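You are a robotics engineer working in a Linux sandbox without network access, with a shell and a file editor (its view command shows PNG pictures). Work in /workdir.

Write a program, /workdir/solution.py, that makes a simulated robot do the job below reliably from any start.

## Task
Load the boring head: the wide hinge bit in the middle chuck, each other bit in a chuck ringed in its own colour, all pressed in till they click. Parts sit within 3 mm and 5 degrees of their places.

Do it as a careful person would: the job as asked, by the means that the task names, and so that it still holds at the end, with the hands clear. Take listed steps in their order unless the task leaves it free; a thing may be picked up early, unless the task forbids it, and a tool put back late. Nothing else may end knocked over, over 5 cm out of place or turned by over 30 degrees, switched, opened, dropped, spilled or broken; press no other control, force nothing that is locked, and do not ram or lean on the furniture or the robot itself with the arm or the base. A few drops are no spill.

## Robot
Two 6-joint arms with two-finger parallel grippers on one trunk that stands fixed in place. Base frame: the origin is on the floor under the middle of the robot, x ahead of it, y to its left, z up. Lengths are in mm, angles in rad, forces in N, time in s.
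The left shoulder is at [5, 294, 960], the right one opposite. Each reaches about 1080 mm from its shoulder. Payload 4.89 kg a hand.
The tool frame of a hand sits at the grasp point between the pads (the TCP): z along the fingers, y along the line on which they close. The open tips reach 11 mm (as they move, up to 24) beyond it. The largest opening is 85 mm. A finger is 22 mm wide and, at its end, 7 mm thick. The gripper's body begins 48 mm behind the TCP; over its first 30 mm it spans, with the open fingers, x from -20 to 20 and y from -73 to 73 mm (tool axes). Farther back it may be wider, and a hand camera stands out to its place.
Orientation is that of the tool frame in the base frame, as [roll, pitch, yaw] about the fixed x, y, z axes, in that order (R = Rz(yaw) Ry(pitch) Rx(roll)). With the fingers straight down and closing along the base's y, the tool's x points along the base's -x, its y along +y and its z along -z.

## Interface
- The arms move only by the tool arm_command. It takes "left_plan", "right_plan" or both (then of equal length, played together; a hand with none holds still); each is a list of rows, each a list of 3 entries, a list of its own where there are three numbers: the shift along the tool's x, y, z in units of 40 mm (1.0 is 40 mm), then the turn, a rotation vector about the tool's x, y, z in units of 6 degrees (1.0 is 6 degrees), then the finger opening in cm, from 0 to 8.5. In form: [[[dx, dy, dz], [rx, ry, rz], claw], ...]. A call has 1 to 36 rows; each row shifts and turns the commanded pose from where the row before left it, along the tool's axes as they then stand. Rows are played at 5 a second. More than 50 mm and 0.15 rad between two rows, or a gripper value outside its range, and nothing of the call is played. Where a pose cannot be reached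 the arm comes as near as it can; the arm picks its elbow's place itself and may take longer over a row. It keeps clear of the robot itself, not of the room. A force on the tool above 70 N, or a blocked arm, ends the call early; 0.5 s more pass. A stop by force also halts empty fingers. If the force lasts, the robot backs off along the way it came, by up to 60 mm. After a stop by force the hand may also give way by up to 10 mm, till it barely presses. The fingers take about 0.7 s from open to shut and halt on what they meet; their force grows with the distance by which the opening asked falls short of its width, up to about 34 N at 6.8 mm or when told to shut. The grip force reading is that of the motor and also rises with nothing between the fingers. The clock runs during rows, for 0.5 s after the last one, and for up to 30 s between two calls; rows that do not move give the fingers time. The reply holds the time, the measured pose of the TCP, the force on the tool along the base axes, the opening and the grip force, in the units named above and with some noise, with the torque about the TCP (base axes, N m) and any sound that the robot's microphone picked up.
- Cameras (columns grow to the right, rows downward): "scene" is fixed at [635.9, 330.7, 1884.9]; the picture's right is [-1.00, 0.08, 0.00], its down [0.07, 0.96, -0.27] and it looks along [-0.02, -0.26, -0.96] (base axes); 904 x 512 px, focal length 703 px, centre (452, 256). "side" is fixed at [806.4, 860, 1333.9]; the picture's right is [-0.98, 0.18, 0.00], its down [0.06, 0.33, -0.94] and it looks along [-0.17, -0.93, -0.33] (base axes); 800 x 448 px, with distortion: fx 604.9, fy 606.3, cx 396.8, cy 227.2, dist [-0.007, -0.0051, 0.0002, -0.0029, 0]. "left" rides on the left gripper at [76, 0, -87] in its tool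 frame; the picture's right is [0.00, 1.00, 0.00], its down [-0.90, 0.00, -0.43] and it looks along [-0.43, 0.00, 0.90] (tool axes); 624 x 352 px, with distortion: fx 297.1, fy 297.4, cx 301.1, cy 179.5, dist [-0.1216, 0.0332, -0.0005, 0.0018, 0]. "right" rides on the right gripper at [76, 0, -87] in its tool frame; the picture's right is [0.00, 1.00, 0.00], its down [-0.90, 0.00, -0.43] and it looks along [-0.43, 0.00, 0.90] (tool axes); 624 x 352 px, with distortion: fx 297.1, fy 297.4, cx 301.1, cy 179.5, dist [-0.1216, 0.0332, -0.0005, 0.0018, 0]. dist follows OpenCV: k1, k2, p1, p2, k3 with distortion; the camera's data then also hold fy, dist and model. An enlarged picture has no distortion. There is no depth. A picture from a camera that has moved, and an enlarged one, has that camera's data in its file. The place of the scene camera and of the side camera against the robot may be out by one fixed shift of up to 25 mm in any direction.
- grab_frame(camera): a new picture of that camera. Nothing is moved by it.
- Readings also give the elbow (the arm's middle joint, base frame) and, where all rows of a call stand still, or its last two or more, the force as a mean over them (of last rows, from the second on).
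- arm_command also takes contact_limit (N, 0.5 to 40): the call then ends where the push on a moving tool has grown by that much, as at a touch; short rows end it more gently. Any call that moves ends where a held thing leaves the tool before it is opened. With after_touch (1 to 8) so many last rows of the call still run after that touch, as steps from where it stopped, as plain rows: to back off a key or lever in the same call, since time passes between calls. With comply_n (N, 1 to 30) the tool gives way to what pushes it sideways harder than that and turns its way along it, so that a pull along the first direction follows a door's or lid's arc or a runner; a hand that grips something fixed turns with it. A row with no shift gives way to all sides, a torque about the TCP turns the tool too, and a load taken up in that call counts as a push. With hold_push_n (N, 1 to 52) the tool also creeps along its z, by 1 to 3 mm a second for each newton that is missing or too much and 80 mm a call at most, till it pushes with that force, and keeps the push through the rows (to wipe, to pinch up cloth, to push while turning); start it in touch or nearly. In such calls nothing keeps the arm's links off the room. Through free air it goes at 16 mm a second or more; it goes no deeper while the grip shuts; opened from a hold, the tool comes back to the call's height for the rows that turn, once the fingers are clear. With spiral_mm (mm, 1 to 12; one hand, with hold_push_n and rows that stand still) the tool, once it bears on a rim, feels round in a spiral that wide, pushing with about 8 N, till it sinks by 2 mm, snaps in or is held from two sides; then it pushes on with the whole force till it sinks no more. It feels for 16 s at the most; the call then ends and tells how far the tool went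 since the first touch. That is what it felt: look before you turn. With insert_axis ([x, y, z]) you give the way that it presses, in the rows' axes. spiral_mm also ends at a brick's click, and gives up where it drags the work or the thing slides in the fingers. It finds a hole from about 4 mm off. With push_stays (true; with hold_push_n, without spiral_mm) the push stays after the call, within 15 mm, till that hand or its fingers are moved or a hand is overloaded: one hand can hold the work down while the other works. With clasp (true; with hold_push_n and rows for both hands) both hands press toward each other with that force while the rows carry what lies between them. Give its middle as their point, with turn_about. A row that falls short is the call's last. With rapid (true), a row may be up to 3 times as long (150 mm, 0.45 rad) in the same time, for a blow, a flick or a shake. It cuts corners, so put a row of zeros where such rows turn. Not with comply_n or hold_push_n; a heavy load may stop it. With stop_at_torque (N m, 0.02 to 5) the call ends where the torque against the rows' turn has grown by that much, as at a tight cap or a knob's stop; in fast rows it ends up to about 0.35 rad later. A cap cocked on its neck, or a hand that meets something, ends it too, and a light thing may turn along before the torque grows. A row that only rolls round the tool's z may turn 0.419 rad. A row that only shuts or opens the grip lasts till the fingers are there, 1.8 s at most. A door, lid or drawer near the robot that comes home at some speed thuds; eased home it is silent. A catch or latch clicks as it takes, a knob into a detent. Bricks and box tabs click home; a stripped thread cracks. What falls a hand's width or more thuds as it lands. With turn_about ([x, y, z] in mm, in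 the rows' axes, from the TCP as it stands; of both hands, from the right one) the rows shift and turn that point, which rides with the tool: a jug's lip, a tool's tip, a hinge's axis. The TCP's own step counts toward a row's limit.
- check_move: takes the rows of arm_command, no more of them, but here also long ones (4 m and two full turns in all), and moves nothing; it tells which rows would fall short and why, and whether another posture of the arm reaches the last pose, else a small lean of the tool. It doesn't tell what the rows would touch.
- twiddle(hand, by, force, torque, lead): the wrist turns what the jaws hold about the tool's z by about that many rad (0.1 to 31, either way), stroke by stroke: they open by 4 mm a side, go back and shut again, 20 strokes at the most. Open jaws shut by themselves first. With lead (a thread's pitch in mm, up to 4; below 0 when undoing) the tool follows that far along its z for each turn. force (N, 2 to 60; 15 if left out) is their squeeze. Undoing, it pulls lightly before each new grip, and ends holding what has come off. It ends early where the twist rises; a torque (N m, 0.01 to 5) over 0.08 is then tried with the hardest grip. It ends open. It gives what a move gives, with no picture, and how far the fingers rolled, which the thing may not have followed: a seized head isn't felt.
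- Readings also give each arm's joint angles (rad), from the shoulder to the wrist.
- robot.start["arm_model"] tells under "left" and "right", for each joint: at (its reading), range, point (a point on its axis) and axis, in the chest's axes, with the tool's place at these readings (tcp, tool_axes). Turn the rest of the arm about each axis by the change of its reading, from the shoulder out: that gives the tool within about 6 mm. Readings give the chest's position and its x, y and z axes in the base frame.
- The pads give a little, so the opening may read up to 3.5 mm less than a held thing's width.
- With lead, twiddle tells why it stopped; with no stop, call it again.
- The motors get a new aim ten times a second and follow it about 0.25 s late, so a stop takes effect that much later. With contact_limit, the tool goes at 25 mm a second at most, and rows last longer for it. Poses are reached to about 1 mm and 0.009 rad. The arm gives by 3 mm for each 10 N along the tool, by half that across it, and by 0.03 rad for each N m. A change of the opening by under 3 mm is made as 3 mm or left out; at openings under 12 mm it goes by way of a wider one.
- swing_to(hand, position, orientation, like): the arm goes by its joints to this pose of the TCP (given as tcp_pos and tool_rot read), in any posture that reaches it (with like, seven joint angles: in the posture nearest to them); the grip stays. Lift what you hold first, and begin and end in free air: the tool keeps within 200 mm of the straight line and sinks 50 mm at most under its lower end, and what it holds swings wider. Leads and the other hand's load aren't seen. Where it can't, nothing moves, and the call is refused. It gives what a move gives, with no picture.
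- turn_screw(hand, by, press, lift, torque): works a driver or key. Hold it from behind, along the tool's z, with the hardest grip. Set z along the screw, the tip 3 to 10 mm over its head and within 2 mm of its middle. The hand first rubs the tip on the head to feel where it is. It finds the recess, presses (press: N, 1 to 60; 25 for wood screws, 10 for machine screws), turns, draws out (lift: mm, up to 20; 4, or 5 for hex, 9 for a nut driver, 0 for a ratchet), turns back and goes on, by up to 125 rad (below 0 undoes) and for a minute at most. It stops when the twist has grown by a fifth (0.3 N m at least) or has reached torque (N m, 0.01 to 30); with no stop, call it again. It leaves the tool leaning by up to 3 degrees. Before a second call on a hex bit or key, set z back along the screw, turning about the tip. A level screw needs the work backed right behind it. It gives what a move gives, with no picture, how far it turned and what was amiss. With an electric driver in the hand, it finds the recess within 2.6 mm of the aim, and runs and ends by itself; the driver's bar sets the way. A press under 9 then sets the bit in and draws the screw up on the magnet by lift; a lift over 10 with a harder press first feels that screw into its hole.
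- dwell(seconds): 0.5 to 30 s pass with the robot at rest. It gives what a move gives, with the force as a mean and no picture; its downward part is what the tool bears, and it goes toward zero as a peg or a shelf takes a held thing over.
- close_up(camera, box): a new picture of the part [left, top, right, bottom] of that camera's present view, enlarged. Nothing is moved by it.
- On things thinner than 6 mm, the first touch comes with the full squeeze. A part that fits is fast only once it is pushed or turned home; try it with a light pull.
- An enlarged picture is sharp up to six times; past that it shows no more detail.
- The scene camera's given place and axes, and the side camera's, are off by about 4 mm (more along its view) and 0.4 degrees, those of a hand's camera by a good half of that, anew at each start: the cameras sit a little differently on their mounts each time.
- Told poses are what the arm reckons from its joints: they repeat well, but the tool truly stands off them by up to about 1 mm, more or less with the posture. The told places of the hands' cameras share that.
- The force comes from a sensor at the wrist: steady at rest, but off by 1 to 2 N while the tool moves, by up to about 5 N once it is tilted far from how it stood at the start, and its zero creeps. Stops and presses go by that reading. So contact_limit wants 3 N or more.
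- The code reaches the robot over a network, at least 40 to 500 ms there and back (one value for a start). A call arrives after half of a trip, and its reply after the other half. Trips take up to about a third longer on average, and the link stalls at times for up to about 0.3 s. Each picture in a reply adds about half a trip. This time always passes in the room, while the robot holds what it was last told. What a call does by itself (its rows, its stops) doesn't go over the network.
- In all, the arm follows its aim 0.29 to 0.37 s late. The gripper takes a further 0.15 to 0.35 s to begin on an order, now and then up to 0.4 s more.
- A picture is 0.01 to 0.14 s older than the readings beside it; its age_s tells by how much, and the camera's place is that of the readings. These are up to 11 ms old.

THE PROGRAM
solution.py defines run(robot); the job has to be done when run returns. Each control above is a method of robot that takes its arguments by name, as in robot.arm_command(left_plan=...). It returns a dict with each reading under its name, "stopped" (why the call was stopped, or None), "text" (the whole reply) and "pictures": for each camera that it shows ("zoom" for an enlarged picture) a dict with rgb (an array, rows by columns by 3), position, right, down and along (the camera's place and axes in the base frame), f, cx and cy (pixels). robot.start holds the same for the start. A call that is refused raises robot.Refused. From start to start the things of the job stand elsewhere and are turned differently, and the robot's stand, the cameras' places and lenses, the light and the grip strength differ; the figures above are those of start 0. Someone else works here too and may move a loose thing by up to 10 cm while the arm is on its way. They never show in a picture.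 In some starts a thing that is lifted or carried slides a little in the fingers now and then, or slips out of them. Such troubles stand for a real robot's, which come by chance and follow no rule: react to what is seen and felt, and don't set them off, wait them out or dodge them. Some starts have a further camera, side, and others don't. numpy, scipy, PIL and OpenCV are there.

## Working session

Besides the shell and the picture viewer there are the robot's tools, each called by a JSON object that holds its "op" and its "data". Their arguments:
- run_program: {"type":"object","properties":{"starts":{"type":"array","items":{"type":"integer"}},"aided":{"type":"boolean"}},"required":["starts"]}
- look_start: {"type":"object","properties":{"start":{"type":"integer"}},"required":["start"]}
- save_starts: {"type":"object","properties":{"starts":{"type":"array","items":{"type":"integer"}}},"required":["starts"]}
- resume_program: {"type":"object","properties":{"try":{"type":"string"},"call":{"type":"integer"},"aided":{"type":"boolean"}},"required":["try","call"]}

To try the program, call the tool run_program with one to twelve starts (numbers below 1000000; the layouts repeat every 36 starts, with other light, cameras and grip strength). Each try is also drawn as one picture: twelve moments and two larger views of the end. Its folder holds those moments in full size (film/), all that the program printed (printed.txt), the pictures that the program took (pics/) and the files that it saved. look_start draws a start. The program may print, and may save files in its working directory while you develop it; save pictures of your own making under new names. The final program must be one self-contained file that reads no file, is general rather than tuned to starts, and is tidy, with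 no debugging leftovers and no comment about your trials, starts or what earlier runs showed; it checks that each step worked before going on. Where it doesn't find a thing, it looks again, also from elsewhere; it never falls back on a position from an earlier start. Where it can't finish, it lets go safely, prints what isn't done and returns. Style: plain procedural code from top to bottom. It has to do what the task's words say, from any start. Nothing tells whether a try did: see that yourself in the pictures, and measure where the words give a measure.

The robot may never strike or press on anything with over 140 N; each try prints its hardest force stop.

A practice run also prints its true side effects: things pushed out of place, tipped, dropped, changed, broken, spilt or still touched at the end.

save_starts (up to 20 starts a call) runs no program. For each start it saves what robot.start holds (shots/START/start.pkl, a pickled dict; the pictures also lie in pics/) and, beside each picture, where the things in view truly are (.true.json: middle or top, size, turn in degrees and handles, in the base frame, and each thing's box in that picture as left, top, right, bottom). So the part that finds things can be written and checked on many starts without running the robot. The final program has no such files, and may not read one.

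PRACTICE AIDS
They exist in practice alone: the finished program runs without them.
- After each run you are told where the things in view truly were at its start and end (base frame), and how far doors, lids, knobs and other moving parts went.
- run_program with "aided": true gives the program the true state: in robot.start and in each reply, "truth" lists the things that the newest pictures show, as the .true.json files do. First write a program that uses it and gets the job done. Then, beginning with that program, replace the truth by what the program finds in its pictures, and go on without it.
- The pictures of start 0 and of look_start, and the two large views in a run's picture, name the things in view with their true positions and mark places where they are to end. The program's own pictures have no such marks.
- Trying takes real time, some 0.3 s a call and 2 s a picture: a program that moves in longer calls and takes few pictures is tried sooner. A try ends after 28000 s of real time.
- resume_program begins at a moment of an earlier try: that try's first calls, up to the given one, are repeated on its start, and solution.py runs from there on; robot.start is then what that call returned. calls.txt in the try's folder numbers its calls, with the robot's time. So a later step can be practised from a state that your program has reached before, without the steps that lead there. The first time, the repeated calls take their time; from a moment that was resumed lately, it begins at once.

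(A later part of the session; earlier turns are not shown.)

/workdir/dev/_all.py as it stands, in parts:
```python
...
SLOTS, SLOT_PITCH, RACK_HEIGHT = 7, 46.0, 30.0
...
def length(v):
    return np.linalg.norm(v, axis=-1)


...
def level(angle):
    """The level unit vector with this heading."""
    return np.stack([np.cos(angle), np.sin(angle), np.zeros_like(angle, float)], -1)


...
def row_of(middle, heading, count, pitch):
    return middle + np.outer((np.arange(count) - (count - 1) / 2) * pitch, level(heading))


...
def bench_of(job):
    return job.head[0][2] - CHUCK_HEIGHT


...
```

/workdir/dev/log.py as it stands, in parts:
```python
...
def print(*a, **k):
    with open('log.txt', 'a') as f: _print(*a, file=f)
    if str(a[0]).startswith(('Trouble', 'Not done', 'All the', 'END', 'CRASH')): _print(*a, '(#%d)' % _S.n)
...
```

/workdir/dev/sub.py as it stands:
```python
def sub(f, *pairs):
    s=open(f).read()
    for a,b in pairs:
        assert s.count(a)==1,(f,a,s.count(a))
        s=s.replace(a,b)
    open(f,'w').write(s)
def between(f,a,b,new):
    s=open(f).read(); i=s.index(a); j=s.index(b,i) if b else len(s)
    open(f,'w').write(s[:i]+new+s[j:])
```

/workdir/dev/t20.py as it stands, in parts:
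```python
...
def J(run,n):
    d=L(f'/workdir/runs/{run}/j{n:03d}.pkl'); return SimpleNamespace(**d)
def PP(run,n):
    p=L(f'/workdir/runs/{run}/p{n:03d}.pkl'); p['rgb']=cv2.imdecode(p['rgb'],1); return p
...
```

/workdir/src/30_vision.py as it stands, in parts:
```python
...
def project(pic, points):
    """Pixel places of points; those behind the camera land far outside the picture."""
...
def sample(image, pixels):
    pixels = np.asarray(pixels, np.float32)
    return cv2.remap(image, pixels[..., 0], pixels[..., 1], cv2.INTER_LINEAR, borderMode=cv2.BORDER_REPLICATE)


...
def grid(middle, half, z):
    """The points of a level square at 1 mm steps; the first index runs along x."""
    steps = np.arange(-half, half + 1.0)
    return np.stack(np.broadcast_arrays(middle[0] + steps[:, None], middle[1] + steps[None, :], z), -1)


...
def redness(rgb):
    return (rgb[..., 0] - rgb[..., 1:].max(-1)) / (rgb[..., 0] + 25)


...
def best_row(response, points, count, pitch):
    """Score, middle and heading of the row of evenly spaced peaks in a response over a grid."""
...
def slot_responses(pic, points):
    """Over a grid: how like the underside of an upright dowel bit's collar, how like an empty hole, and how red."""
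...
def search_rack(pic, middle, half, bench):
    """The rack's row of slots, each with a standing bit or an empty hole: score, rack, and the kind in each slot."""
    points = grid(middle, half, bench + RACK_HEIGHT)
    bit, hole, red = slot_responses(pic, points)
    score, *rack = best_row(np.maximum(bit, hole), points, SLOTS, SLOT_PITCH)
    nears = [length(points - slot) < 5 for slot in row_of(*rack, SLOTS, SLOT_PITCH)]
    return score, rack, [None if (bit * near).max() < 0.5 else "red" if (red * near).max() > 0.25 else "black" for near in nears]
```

View /workdir/dev/m.jpg

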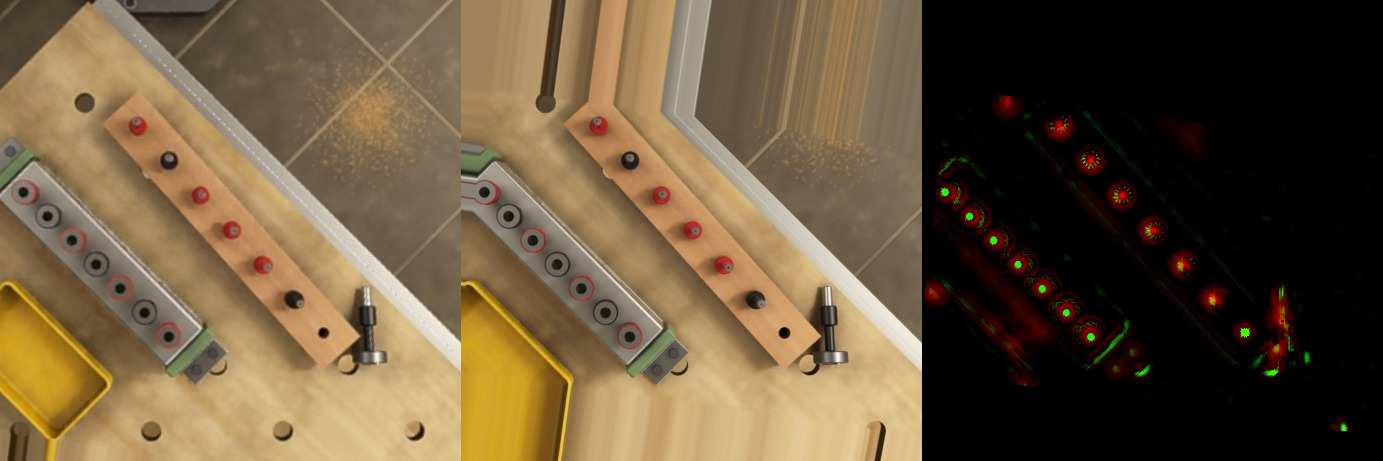

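```bash
cd /workdir && python3 - <<'E'
exec(open('dev/sub.py').read())
V='src/30_vision.py'
between(V,'def search_rack(',None,'''def search_rack(pic, middle, half, bench):
    """The rack's row of slots, each with a standing bit or an empty hole: score, rack, and the kind in each slot."""
    points = grid(middle, half, bench + RACK_HEIGHT)
    bit, hole, red = slot_responses(pic, points)
    score, middle, heading = best_row(np.maximum(bit, hole), points, SLOTS, SLOT_PITCH)
    # Holes in the bench may carry the row on: the rack is the stretch of it with the same wood round each slot.
    slots = row_of(middle, heading, SLOTS + 4, SLOT_PITCH)
    bit, hole, red = ([(image * (length(points - slot) < 5)).max() for slot in slots] for image in (bit, hole, red))
    rounds = slots[:, None] + 17 * level(np.radians(np.arange(0, 360, 10.0)))
    tints = np.median(redness(sample(np.float32(pic["rgb"]), project(pic, rounds))), 1)
    alike = ramp(np.abs(tints - np.median(tints[2:-2])), 0.07, 0.02)
    first = np.convolve(np.maximum(bit, hole) + alike, np.ones(SLOTS), "valid").argmax()
    kinds = [None if full < 0.5 else "red" if tint > 0.25 else "black" for full, tint in zip(bit, red)]
    return score, (slots[first + SLOTS // 2], heading), kinds[first:first + SLOTS]
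''')
E
cat > dev/t24.py <<'E'
__name__='x'; exec(open('/workdir/dev/t20.py').read())
import re
_conv=np.convolve
def conv(a,*k):
    global LAST; LAST=(a,_conv(a,*k)); return LAST[1]
np.convolve=conv
_ramp=ramp
def ramp(v,a,b):
    global TI
    if a==0.07: TI=v
    return _ramp(v,a,b)
D=sorted(glob.glob('runs/015_*')+glob.glob('runs/02[012]_*'))[int(sys.argv[1])::2]
for d in D:
    run=d[5:]; ns=[int(x) for x in re.findall(r'rack #(\d+)',open(d+'/log.txt').read())]
    out=[]
    for n in (ns[0],ns[-1]):
        job=J(run,n); p=PP(run,n-1)
        if p['position'][2]<1700: continue
        s,r,k=search_rack(p,job.head[0],380,bench_of(job)); w=np.sort(LAST[1]); f=LAST[1].argmax()
        out.append('%.2f m%.2f in%.3f out%.3f %s'%(s,w[-1]-w[-2],TI[f:f+7].max(),min(TI[max(f-1,0)],TI[min(f+7,10)]),''.join(x[0] if x else '.' for x in k)))
    print(run[9:],' | '.join(out),flush=True)
E
python3 dev/t24.py 0 > dev/a.txt & python3 dev/t24.py 1 > dev/b.txt; wait; sort -n dev/a.txt dev/b.txt; cat dev/t8.py
```

```text
7 0.95 m1.78 in0.031 out0.111 rbrrrb. | 1.00 m2.00 in0.006 out0.070 .......
10 0.84 m1.59 in0.034 out0.088 rbrrrb. | 1.00 m1.65 in0.006 out0.056 .......
11 0.91 m1.49 in0.031 out0.084 rbrrrb. | 1.00 m1.41 in0.009 out0.052 .......
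12 0.81 m1.70 in0.035 out0.088 rbrrrb. | 1.00 m1.68 in0.006 out0.054 .......
13 0.84 m1.66 in0.032 out0.090 rbrrrb. | 1.00 m1.74 in0.004 out0.057 .......
14 0.97 m1.91 in0.024 out0.104 rbrrrb. | 1.00 m2.00 in0.007 out0.082 .......
15 0.98 m1.66 in0.037 out0.106 rbrrrb. | 1.00 m1.99 in0.008 out0.076 .......
16 0.89 m1.57 in0.027 out0.106 rbrrrb. | 1.00 m1.67 in0.005 out0.068 .......
17 0.88 m1.59 in0.026 out0.100 rbrrrb. | 1.00 m1.68 in0.006 out0.074 .......
18 0.86 m1.70 in0.033 out0.087 rbrrrb. | 1.00 m1.34 in0.006 out0.048 .......
19 0.83 m1.74 in0.033 out0.099 rbrrrb. | 1.00 m1.84 in0.004 out0.062 .......
20 0.98 m1.63 in0.033 out0.089 rbrrrb. | 1.00 m1.66 in0.004 out0.059 .......
21 0.96 m1.42 in0.030 out0.084 rbrrrb. | 1.00 m1.44 in0.006 out0.054 .......
22 0.87 m0.98 in0.009 out0.056 rbrrrb. | 1.00 m0.58 in0.011 out0.022 .......
23 0.86 m1.70 in0.034 out0.109 rbrrrb. | 1.00 m1.80 in0.005 out0.073 .......
24 0.83 m1.66 in0.025 out0.070 rbrrrb. | 1.00 m1.06 in0.006 out0.029 .......
25 0.90 m1.90 in0.024 out0.097 rbrrrb. | 1.00 m1.85 in0.005 out0.063 .......
26 0.94 m1.45 in0.027 out0.091 rbrrrb. | 1.00 m1.62 in0.005 out0.063 .......
27 0.97 m1.81 in0.030 out0.084 rbrrrb. | 1.00 m1.65 in0.006 out0.052 .......
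28 0.97 m1.63 in0.028 out0.090 rbrrrb. | 1.00 m1.71 in0.008 out0.082 .......
29 0.83 m1.77 in0.029 out0.089 rbrrrb. | 1.00 m1.43 in0.005 out0.041 .......
30 0.95 m1.41 in0.049 out0.072 rbrrrb. | 1.00 m1.00 in0.014 out0.006 .......
31 0.98 m1.46 in0.025 out0.057 rbrrrb. | 1.00 m0.94 in0.003 out0.025 .......
32 0.89 m1.57 in0.031 out0.113 rbrrrb. | 1.00 m1.76 in0.004 out0.077 .......
33 0.97 m1.70 in0.035 out0.104 rbrrrb. | 1.00 m2.00 in0.006 out0.070 .......
34 0.93 m1.76 in0.020 out0.065 rbrrrb. | 1.00 m1.30 in0.005 out0.042 .......
35 0.89 m1.88 in0.026 out0.078 rbrrrb. | 1.00 m1.70 in0.010 out0.055 .......
36 0.81 m1.71 in0.035 out0.102 rbrrrb. | 1.00 m1.92 in0.005 out0.066 .......
37 0.97 m1.79 in0.030 out0.081 rbrrrb. | 1.00 m1.61 in0.003 out0.050 .......
38 0.98 m1.91 in0.022 out0.073 rbrrrb. | 1.00 m1.57 in0.003 out0.049 .......
39 0.94 m0.97 in0.028 out0.076 rbrrrb. | 0.96 m1.78 in0.022 out0.063 .......
40 0.90 m1.83 in0.028 out0.097 rbrrrb. | 1.00 m1.99 in0.005 out0.073 .......
41 0.79 m1.49 in0.034 out0.066 rbrrrb. | 1.00 m0.80 in0.020 out0.018 .......
42 0.89 m1.80 in0.028 out0.096 rbrrrb. | 1.00 m1.91 in0.005 out0.065 .......
43 0.87 m1.00 in0.075 out0.114 rbrrrb. | 1.00 m1.23 in0.023 out0.033 .......
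44 0.84 m0.74 in0.031 out0.081 rbrrrb. | 0.99 m0.39 in0.038 out0.044 r......
45 0.92 m1.03 in0.029 out0.105 rbrrrb. | 1.00 m1.08 in0.004 out0.074 .......
46 0.98 m1.83 in0.024 out0.080 rbrrrb. | 1.00 m1.60 in0.005 out0.055 .......
47 0.94 m1.71 in0.029 out0.072 rbrrrb. | 1.00 m1.44 in0.008 out0.042 .......
48 0.81 m0.95 in0.030 out0.032 rbrrrb. | 1.00 m0.98 in0.011 out0.017 .......
49 0.94 m1.84 in0.028 out0.100 rbrrrb. | 1.00 m1.99 in0.002 out0.069 .......
50 0.97 m1.64 in0.033 out0.101 rbrrrb. | 1.00 m1.80 in0.009 out0.065 .......
51 0.88 m1.67 in0.034 out0.092 rbrrrb. | 1.00 m1.76 in0.006 out0.059 .......
52 0.92 m1.03 in0.031 out0.102 rbrrrb. | 1.00 m1.25 in0.005 out0.069 .......
53 0.96 m1.33 in0.038 out0.115 rbrrrb. | 1.00 m1.46 in0.004 out0.077 .......
54 0.87 m1.54 in0.031 out0.080 rbrrrb. | 1.00 m1.12 in0.005 out0.043 .......
56 0.88 m0.99 in0.032 out0.088 rbrrrb. | 1.00 m1.95 in0.004 out0.067 .......
58 0.97 m0.97 in0.030 out0.084 rbrrrb. | 1.00 m1.00 in0.005 out0.050 .......
exec(open('/workdir/dev/lib.py').read())
C=L('dev/coarse.pkl'); Hn=L('dev/hinge.pkl')
def world(s):
    h,r,off=C[s]; off=np.r_[off[:2],0]
    def far(a): return a if np.cos(a-np.pi/4)>0 else a+np.pi
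    job=SimpleNamespace(bases={'left':np.array([60,420,960.]),'right':np.array([60,-420,960.])},head=(h[1]+off,far(h[2])),rack=(r[1]+off,far(r[2])),hand='right',placed={})
    job.loose=[make_bit(k,x-20*UP,UP) for k,x in zip('red black red red red black'.split(),row_of(*job.rack,7,46))]
    job.loose.append(make_bit('hinge',*Hn[s])); return job
def desc(R): return '%.0f/%.0f'%(np.degrees(heading_of(R[:,2])),np.degrees(np.arccos(-R[2,2])))
if __name__=='__main__':
  for s in range(36):
    job=world(s); t=time.time(); out=[]
    for b,c in zip(job.loose,[6,5,4,2,0,1,3]):
        pass
    for i,c in [(0,6),(1,5),(2,4),(3,2),(5,1),(4,0),(6,3)]:
        b=job.loose[i]; O=loading_options(job,b,c); p=plan_loading(job,b,O,known_solids(job,b))
        if p: out.append('%s%d %s %.1f'%(p.hand[0],p.grip.slant,desc(p.pick.pose[1]),p.merit)); job.hand=p.hand
        else: out.append('NONE')
        if c==3: out.append('h %.0f '%np.degrees(heading_of(b.axis))+str([(o[0][0],o[1].slant) for o in O]).replace("'","").replace(', ','').replace('(','').replace(')',' '))
        st=seat_of(job,b.kind,c); b.foot,b.axis=st.foot,st.axis
    print(s,' | '.join(out),'t %.1f'%(time.time()-t),flush=True)
```

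```bash
cd /workdir && python3 - <<'E'
exec(open('dev/sub.py').read())
V='src/30_vision.py'
between(V,'    rounds = slots','    first =','''    rounds = sample(np.float32(pic["rgb"]), project(pic, slots[:, None] + 19 * level(np.radians(np.arange(0, 360, 10.0)))))
    tints = np.array([np.median(redness(rgb[rgb[:, 1] >= np.median(rgb[:, 1])])) for rgb in rounds])
    alike = ramp(np.abs(tints - np.median(tints[2:-2])), 0.055, 0.015)
''')
E
sed -i 's/a==0.07/a==0.055/' dev/t24.py; python3 dev/t24.py 0 > dev/a.txt & python3 dev/t24.py 1 > dev/b.txt; wait; sort -n dev/a.txt dev/b.txt | awk '{split($3,a,"m"); split($9,b,"m"); if (a[2]<1.2||b[2]<1.2 || $6!="rbrrrb.") print}'
```

```text
24 0.83 m1.66 in0.020 out0.058 rbrrrb. | 1.00 m1.09 in0.005 out0.023 .......
30 0.95 m1.00 in0.056 out0.080 rbrrrb. | 1.00 m1.00 in0.007 out0.014 .......
31 0.98 m1.55 in0.014 out0.044 rbrrrb. | 1.00 m1.19 in0.004 out0.029 .......
39 0.94 m0.97 in0.023 out0.073 rbrrrb. | 0.96 m1.90 in0.019 out0.061 .......
41 0.79 m1.03 in0.046 out0.054 rbrrrb. | 1.00 m0.80 in0.021 out0.005 .......
43 0.87 m1.00 in0.082 out0.115 rbrrrb. | 1.00 m1.87 in0.021 out0.055 .......
44 0.84 m0.74 in0.024 out0.073 rbrrrb. | 0.99 m0.43 in0.028 out0.045 r......
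45 0.92 m1.03 in0.017 out0.098 rbrrrb. | 1.00 m1.08 in0.008 out0.071 .......
48 0.81 m0.98 in0.032 out0.026 rbrrrb. | 1.00 m1.00 in0.014 out0.018 .......
52 0.92 m1.02 in0.025 out0.070 rbrrrb. | 1.00 m1.04 in0.005 out0.045 .......
56 0.88 m0.99 in0.018 out0.077 rbrrrb. | 1.00 m1.99 in0.004 out0.074 .......
58 0.97 m0.97 in0.021 out0.083 rbrrrb. | 1.00 m1.00 in0.002 out0.062 .......
```

```bash
cd /workdir; ls; wc -l src/*.py; cat dev/build.sh; cat src/10_head.py src/20_plan.py
```

```text
__pycache__
dev
pics
runs
shots
solution.py
src
start0
  206 src/10_head.py
  173 src/20_plan.py
  133 src/30_vision.py
  273 src/35_fit.py
  154 src/50_move.py
  405 src/60_job.py
 1344 total
#!/bin/bash
cd /workdir; cat src/*.py > solution.py; [ "$1" = final ] || cat dev/log.py >> solution.py; [ "$1" = inject ] && cat dev/inject.py >> solution.py; python3 -m py_compile solution.py && wc -l solution.py
"""Load the boring head: the hinge bit in the middle chuck, each dowel bit in a chuck of its colour.

Lengths are in mm, angles in rad unless they pass through np.radians. A pose is (position, rotation
matrix). A bit has a kind, a foot (the end of its shank) and an axis (the way from there to its tip).
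The head and the rack are each (middle of the top, heading of the row).
"""
from types import SimpleNamespace

import cv2
import numpy as np
from scipy import ndimage
from scipy.spatial.transform import Rotation

UP = np.array([0.0, 0.0, 1.0])
HANDS = ("left", "right")

# The parts. A bit is a stack of rods (from, to, radius); its profile is (distance from the foot, radius).
BENCH_GUESS = 900.0
CHUCKS, CHUCK_PITCH, CHUCK_HEIGHT, CHUCK_LENGTH = 7, 32.0, 87.0, 32.0
SLOTS, SLOT_PITCH, RACK_HEIGHT = 7, 46.0, 30.0
SHANK, BORE, DETENT = 20.0, 5.0, 7.0
DOWEL_RODS = [(0, 20, 5), (20, 40, 9), (40, 79, 4)]
HINGE_RODS = [(0, 20, 5), (20, 40, 9), (40, 66, 5), (66, 78, 17.5)]
RODS = {"red": DOWEL_RODS, "black": DOWEL_RODS, "hinge": HINGE_RODS}
STEM = [(0, 0), (0, 4), (1, 5), (20, 5), (20, 8), (21, 9), (38.5, 9), (40, 7.5)]
DOWEL = np.array(STEM + [(40, 3.5), (75, 3.5), (76, 4.2), (78, 4.2), (79, 3), (79, 0)])
HINGE = np.array(STEM + [(40, 5), (66, 5), (66, 16.5), (67, 17.5), (77, 17.5), (78, 16.5), (78, 0)])
SHAPE = {"red": DOWEL, "black": DOWEL, "hinge": HINGE}

# The arms: TCP to wrist centre, the wrist's link, its sideways offset, the stretched arm, the last joint.
WRIST, WRIST_LINK, WRIST_OFFSET, STRETCH, ROLL_LIMIT = 241.9, 100.0, 134.0, 813.0, 3.0
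WIDEST = 85.0

# A bit may slide this far out of the fingers, so it is carried this high over the rack and the chucks.
SLIDE, HOVER = 25.0, 33.0

# A shank feels for its bore by dips this long, at these spots (along the hand's view, across it).
DIP = 10.5
TAPS = np.array(sorted(((1.45 * (along + across % 2 / 2), 1.25 * across) for along in range(-5, 6) for across in range(-3, 4)),
                       key=lambda spot: np.hypot(spot[0], 1.6 * spot[1]))[:35])

# Edges are sought at these distances across an expected outline; a bit counts as seen if this share of it finds one.
LEAST_SHARE = 0.42
EDGE_STEP = 0.125
EDGE_OFFSETS = np.arange(-112, 113) * EDGE_STEP


# ---------------------------------------------------------------- geometry

def length(v):
    return np.linalg.norm(v, axis=-1)


def unit(v):
    return v / np.maximum(length(v), 1e-9)[..., None]


def level(angle):
    """The level unit vector with this heading."""
    return np.stack([np.cos(angle), np.sin(angle), np.zeros_like(angle, float)], -1)


def heading_of(v):
    return np.arctan2(v[..., 1], v[..., 0])


def turn(vector):
    return Rotation.from_rotvec(vector).as_matrix()


def turn_onto(start, end):
    """The least turn that takes one unit vector onto another."""
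    normal = np.cross(start, end)
    return turn(unit(normal) * np.arctan2(length(normal), start @ end))


def row_of(middle, heading, count, pitch):
    return middle + np.outer((np.arange(count) - (count - 1) / 2) * pitch, level(heading))


def tip_reach(opening):
    """How far the finger tips stand beyond the TCP at this opening."""
    return np.sqrt(57.15 ** 2 - (opening / 2 - 5.5) ** 2) - 32.75


def radius_at(kind, along):
    return np.interp(along, *SHAPE[kind].T, left=0, right=0)


def make_bit(kind, foot, axis):
    return SimpleNamespace(kind=kind, foot=foot, axis=axis)


def stands(bit):
    return bit.axis[2] > 0.7


def ends_of(bit):
    return bit.foot + np.outer((0, 78), bit.axis)


def lying_bit(kind, middle, heading, bench):
    """A bit at rest on the bench, its collar's shoulder over this middle."""
    slope, rise = (np.radians(10.7), 4.7) if kind == "hinge" else (0.0, 9.0)
    axis = level(heading) * np.cos(slope) + UP * np.sin(slope)
    return make_bit(kind, np.r_[(middle - 40 * axis)[:2], bench + rise], axis)


# ---------------------------------------------------------------- solids: (middle, axes, half size, round)

def block(top, heading, *size):
    return top - size[2] / 2 * UP, turn(heading * UP), np.array(size) / 2, False


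def rod(foot, axis, start, end, radius):
    return foot + (start + end) / 2 * axis, turn_onto(UP, axis), np.array([radius, radius, (end - start) / 2]), True


def bit_solids(bits):
    return [rod(bit.foot, bit.axis, *part) for bit in bits for part in RODS[bit.kind]]


def fixture_solids(head, rack):
    middle, heading = head
    solids = [block(middle - (CHUCK_HEIGHT + 1) * UP, heading, 3000, 3000, 300),
              block(middle - 79 * UP, heading, 320, 48, 50), block(middle - CHUCK_LENGTH * UP, heading, 240, 52, 90)]
    solids += [block(end - 29 * UP, heading, 16, 60, 90) for end in row_of(middle, heading, 2, 250)]
    solids += [rod(chuck, UP, -60, 0, 11.5) for chuck in row_of(*head, CHUCKS, CHUCK_PITCH)]
    return solids + ([block(*rack, 330, 50, 60)] if rack else [])


def clearance(balls, radii, solids, cap=15.0):
    """For each set of balls: the least gap to the solids, up to the cap."""
    middles, radii = balls.reshape(-1, 3), np.broadcast_to(radii, balls.shape[:-1]).ravel()
    gaps, bottoms = np.full(len(middles), cap), middles[:, 2] - radii - cap
    for middle, axes, half, is_round in solids:
        extent = np.abs(axes) @ half
        near = np.flatnonzero(bottoms < middle[2] + extent[2])
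        near = near[np.abs(middles[near, 0] - middle[0]) < extent[0] + radii[near] + cap]
        out = np.abs((middles[near] - middle) @ axes)
        if is_round:
            out[:, 0], out[:, 1] = length(out[:, :2]), -1e3
        out -= half
        gaps[near] = np.minimum(gaps[near], length(np.maximum(out, 0)) + np.minimum(out.max(1), 0) - radii[near])
    return gaps.reshape(balls.shape[:-1]).min(-1)


def rests_on(bit, solids):
    """Whether a bit is clear of these solids and has one of them right under its collar."""
    under = bit.foot + 30 * bit.axis - (33 if stands(bit) else 13) * UP
    return clearance(under[None], 0, solids) < 0 < clearance(bit.foot + np.outer(np.arange(3, 79, 15), bit.axis), 0, solids)


# ---------------------------------------------------------------- the arms

def posture(job, hand, positions, ways):
    """For a tool that points these ways: its x at zero roll, the wrist's joints, and the reach to spare."""
    side = 1 if hand == "right" else -1
    centres = positions - WRIST * ways
    spans = centres - job.bases[hand]
    normals = level(heading_of(spans) + np.pi / 2 - side * np.arcsin(np.minimum(WRIST_OFFSET / length(spans[:, :2]), 1)))
    backs = unit(np.cross(normals, ways))
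    second = centres + WRIST_LINK * backs
    first = second - side * WRIST_OFFSET * normals
    spare = np.minimum(STRETCH - length(first - job.bases[hand]), 400 * (0.93 - np.abs((ways * normals).sum(-1))))
    return backs, np.stack([first, second], 1), spare


def roll_of(backs, axes):
    return np.arctan2((np.cross(backs, axes[..., 0]) * axes[..., 2]).sum(-1), (backs * axes[..., 0]).sum(-1))


def reach_to_spare(job, hand, positions, axes):
    """Roughly how many mm each pose is short of the limits of the arm."""
    backs, _, spare = posture(job, hand, positions, axes[..., 2])
    return np.minimum(spare, 150 * (ROLL_LIMIT - np.abs(roll_of(backs, axes))))


def within_reach(job, hand, pose):
    """The pose, drawn toward the shoulder if the arm is too short for it."""
    short = max(10 - reach_to_spare(job, hand, pose[0][None], pose[1][None])[0], 0)
    return pose[0] + short * unit((job.bases[hand] - pose[0]) * (1, 1, 0)), pose[1]


def hand_balls(opening):
    """Balls (x, y, z, radius) in the tool frame that outline the fingers, body, camera and wrist."""
    tip, face = tip_reach(opening), opening / 2
    half = [(x, face + out, tip - back, 0) for back in (0, 3, 7, 13, 19, 25, 31, 37)
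            for x in np.linspace(-1, 1, 5) * (11 if back else 8.5) for out in (0, 13 if back > 6 else 7.5)]
    half += [(x, face + out, tip - back, 0) for x in (-15, -5, 5, 15) for out, back in ((20, 38), (34, 42), (34, 55))]
    half += [(x, 12 + part * (face - 2), part * (tip + 12) - 52, 2) for x in (-18, 0, 18) for part in (0, 0.5, 1)]
    half += [(0, 18, -68, 22), (0, 38, -68, 22), (0, min(face + 24, 56), -62, 20)]
    body = [(0, 0, z, 48) for z in range(-115, -300, -35)] + [(-42, 0, -103, 27), (79, 0, -100, 30), (55, 0, -118, 20)]
    return np.vstack([half, np.array(half) * (1, -1, 1, 1), body])


def held_balls(held, slide):
    """Balls that enclose a bit given in the tool frame, even if it slides this far out of the fingers."""
    return np.array([np.r_[held.foot + along * held.axis, radius] for start, end, radius in RODS[held.kind]
                     for along in np.linspace(start + 4 - slide, end - 4, 6)])


def hand_clearance(job, hand, positions, axes, balls, solids):
    joints = posture(job, hand, positions, axes[..., 2])[1]
    placed = positions[:, None] + balls[:, :3] @ axes.transpose(0, 2, 1)
    return clearance(np.concatenate([placed, joints], 1), np.r_[balls[:, 3], 65, 65], solids)


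# ---------------------------------------------------------------- planning

def make_grip(kind, station, slant, depth, flipped=False):
    """The bit in the tool frame, with the point at this station that deep between the pads.

    The slant is the angle between the fingers and the way to the foot. Unless the grip is flipped,
    the hand's camera is on the side of the foot.
    """
    width = 2 * next(radius for _, end, radius in RODS[kind] if station < end)
    axis = np.array([np.sin(np.radians(slant)) * (1 if flipped else -1), 0, -np.cos(np.radians(slant))])
    held = make_bit(kind, (tip_reach(width) - depth) * UP - station * axis, axis)
    return SimpleNamespace(held=held, width=width)


def loading_grips(bit):
    """Grips to load a bit by: the hinge bit's disc, or a flute with the pads just over the collar."""
    if bit.kind == "hinge":
        return [make_grip("hinge", 72, slant, 10) for slant in range(20, 80, 10)]
    lowest, depth, slants = (42, 10, range(30, 70, 10)) if stands(bit) else (46, 5, (55, 65, 75))
    return [make_grip(bit.kind, lowest + (depth, 10) @ level(np.radians(slant))[:2], slant, depth) for slant in slants]


def endwise_grips(kind, station, width, depth, asides):
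    """Grips that close along the bit's axis, which lies that deep between the pads and that far to one side."""
    return [SimpleNamespace(held=make_bit(kind, (aside, 0, tip_reach(width) - depth) - station * axis, axis), width=width)
            for axis in (level(np.pi / 2), level(-np.pi / 2)) for aside in asides]


def shifting_grips(bit):
    """Grips to move a bit by: its collar, the disc's rim or faces, or a dowel bit's two ends."""
    if bit.kind == "hinge":
        stations, endwise = ((72, 10), (36, 6)), endwise_grips("hinge", 72, 12, -7.5, (0, -5, 5))
    else:
        stations, endwise = ((30, 5),), endwise_grips(bit.kind, 39.5, 79, 5, range(-6, 7, 2))
    return [make_grip(bit.kind, station, slant, depth, flipped) for station, depth in stations
            for slant in (55, 70, 85, 100, 115) for flipped in (False, True)] + endwise


def poses_holding(held, bit):
    """The poses of the tool, all round the bit's axis, in which the held bit is at this bit's place."""
    axes = turn(np.radians(np.arange(0, 360, 5.0))[:, None] * bit.axis) @ turn_onto(held.axis, bit.axis)
    return bit.foot - axes @ held.foot, axes


def merit(job, hand, positions, axes, opening, solids, rise):
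    """How good each pose is to come to, to open the fingers in and to rise from; -inf where it will not do."""
    spare = np.min([reach_to_spare(job, hand, positions + away, axes) for away in (0, rise * UP, -45 * axes[..., 2])], 0)
    tilts = np.arccos(np.clip(-axes[:, 2, 2], -1, 1))
    rolls = roll_of(posture(job, hand, positions, axes[..., 2])[0], axes)
    merits = -30 / (np.maximum(spare, 0) + 8) - 0.3 * np.abs(rolls) - 2 * np.abs(axes[:, 2, 1]) - 2.5 * tilts ** 2
    merits[(spare < 0) | (tilts > np.radians(78))] = -np.inf
    gaps, balls = np.full(len(merits), np.inf), hand_balls(opening)
    for back in (0, 12, 30, 60, 95):
        fit = np.flatnonzero((merits > -np.inf) & (gaps > 1.5))
        backed = positions[fit] - back * axes[fit, :, 2]
        gaps[fit] = np.minimum(gaps[fit], hand_clearance(job, hand, backed, axes[fit], balls, solids))
    return np.where(gaps > 1.5, merits - 14 / np.maximum(gaps, 1), -np.inf)


def best_hold(job, hand, grip, bit, solids, rise):
    """The best way to have the fingers in this grip round a bit at this place."""
    positions, axes = poses_holding(grip.held, bit)
    options = []
    for play in np.minimum((14, 8), WIDEST - grip.width):
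        merits = merit(job, hand, positions, axes, grip.width + play, solids, rise) - 14 / play
        best = merits.argmax()
        options.append(SimpleNamespace(merit=merits[best], pose=(positions[best], axes[best]), opening=grip.width + play))
    return max(options, key=lambda option: option.merit)


def known_solids(job, but=None):
    bits = [bit for bit in [*job.loose, *job.placed.values()] if bit is not but]
    return fixture_solids(job.head, job.rack) + bit_solids(bits) if job.head else []


def lift_for(bit):
    return SHANK + HOVER if stands(bit) else 25


def seat_of(job, kind, chuck):
    return make_bit(kind, row_of(*job.head, CHUCKS, CHUCK_PITCH)[chuck] - SHANK * UP, UP)


def loading_options(job, bit, chuck):
    """The hands and grips that can seat this bit, each with its merit."""
    seat = seat_of(job, bit.kind, chuck)
    solids = known_solids(job, bit)
    options = [(hand, grip, best_hold(job, hand, grip, seat, solids, SHANK + HOVER).merit - 0.7 * (hand != job.hand))
               for hand in HANDS for grip in loading_grips(bit)]
    return [option for option in options if option[2] > -np.inf]


def plan_loading(job, bit, options, solids):
    """The best of these hands and grips to take the bit with, or None."""
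    plans = []
    for hand, grip, seating in options:
        pick = best_hold(job, hand, grip, bit, solids, lift_for(bit))
        plans.append(SimpleNamespace(merit=pick.merit + seating, hand=hand, grip=grip, pick=pick))
    return max((plan for plan in plans if plan.merit > -np.inf), key=lambda plan: plan.merit, default=None)


def plan_shifting(job, bit, options, targets):
    """How to lay a bit down at one of the targets, at best one that it can be loaded from; or None."""
    solids = known_solids(job, bit)
    picks = [(hand, grip, best_hold(job, hand, grip, bit, solids, 25)) for hand in HANDS for grip in shifting_grips(bit)]
    picks = sorted((pick for pick in picks if pick[2].merit > -np.inf), key=lambda pick: -pick[2].merit)[:12]
    plans = []
    for target in targets:
        loading = plan_loading(job, target, options, solids)
        # Where no target allows loading, one with the disc turned toward the robot is a step on the way.
        worth = loading.merit if loading else -50 - 10 * target.axis @ unit(target.foot * (1, 1, 0))
        plans.append(SimpleNamespace(merit=worth - length(target.foot - bit.foot) / 150, target=target))
    best = None
    for plan in sorted(plans, key=lambda plan: -plan.merit):
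        for hand, grip, pick in picks:
            if best is None or plan.merit + pick.merit - 1.5 > best.merit:
                place = best_hold(job, hand, grip, plan.target, solids, 25)
                total = plan.merit + pick.merit + place.merit
                if total > (best.merit if best else -np.inf):
                    best = SimpleNamespace(merit=total, hand=hand, grip=grip, pick=pick, place=place, target=plan.target)
    return best


def line(start, goal, step):
    """Poses from one to another, at most a row apart."""
    twist = Rotation.from_matrix(goal[1] @ start[1].T).as_rotvec()
    count = int(max(length(goal[0] - start[0]) / step, length(twist) / 0.1)) + 1
    return [(start[0] + part * (goal[0] - start[0]), turn(part * twist) @ start[1])
            for part in np.arange(1, count + 1) / count]


def sweep(job, hand, start, goal):
    """Poses from one to another that lead the wrist straight and keep its last joint within its range."""
    positions, axes = np.array([start[0], goal[0]]), np.array([start[1], goal[1]])
    rolls = roll_of(posture(job, hand, positions, axes[..., 2])[0], axes)
    part = np.linspace(0, 1, 400)[:, None]
    ways = (1 - part) * axes[0, :, 2] + part * axes[1, :, 2]
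    places = (1 - part) * positions[0] + part * positions[1] + WRIST * (unit(ways) - ways) * (1, 1, 0)
    ways, roll = unit(ways), (1 - part) * rolls[0] + part * rolls[1]
    backs = posture(job, hand, places, ways)[0]
    sides = np.cos(roll) * backs + np.sin(roll) * np.cross(ways, backs)
    frames = np.stack([sides, np.cross(ways, sides), ways], -1)
    turns = Rotation.from_matrix(frames[1:] @ frames[:-1].transpose(0, 2, 1)).magnitude()
    rows = np.r_[0, np.cumsum(np.maximum(length(np.diff(places, axis=0)) / 30, turns / 0.11))]
    marks = np.searchsorted(rows, np.linspace(0, rows[-1], int(rows[-1]) + 2)[1:]).clip(0, len(rows) - 1)
    return list(zip(places[marks], frames[marks]))


def route(job, hand, start, goal, balls, solids):
    """The lowest way between two poses that keeps well clear of the solids, or None."""
    best, best_gap = None, -np.inf
    low, high = sorted((start[0][2], goal[0][2]))
    ends = hand_clearance(job, hand, *map(np.array, zip(start, goal)), balls, solids).min()
    for height in np.arange(low, high + 150, 15.0):
        for backing, pulling in ((0, 0), (0.5, 0), (1, 0), (0, 0.6), (0.3, 1.2)):
            first, last = ((p + max(height - p[2], 0) * (UP + (pulling * unit(job.bases[hand] - p) - backing * axes[:, 2]) * (1, 1, 0)), axes)
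                           for p, axes in (start, goal))
            legs = [line(start, first, 25), sweep(job, hand, first, last), line(last, goal, 20)]
            path = [pose for leg in legs for pose in leg + leg[-1:]]
            fine = [pose for pair in zip([start] + path, path) for pose in line(*pair, 7)]
            positions, axes = map(np.array, zip(*fine))
            if reach_to_spare(job, hand, positions, axes).min() < -4:
                continue
            gaps = hand_clearance(job, hand, positions, axes, balls, solids)
            room = np.minimum(length(positions - start[0]), length(positions - goal[0]))
            gap = np.min(gaps - np.minimum(10, min(ends, 6) - 1 + room / 6))
            if gap > best_gap:
                best, best_gap = path, gap
            if best_gap > 0:
                return best
    return best if best_gap > -5 else None
```

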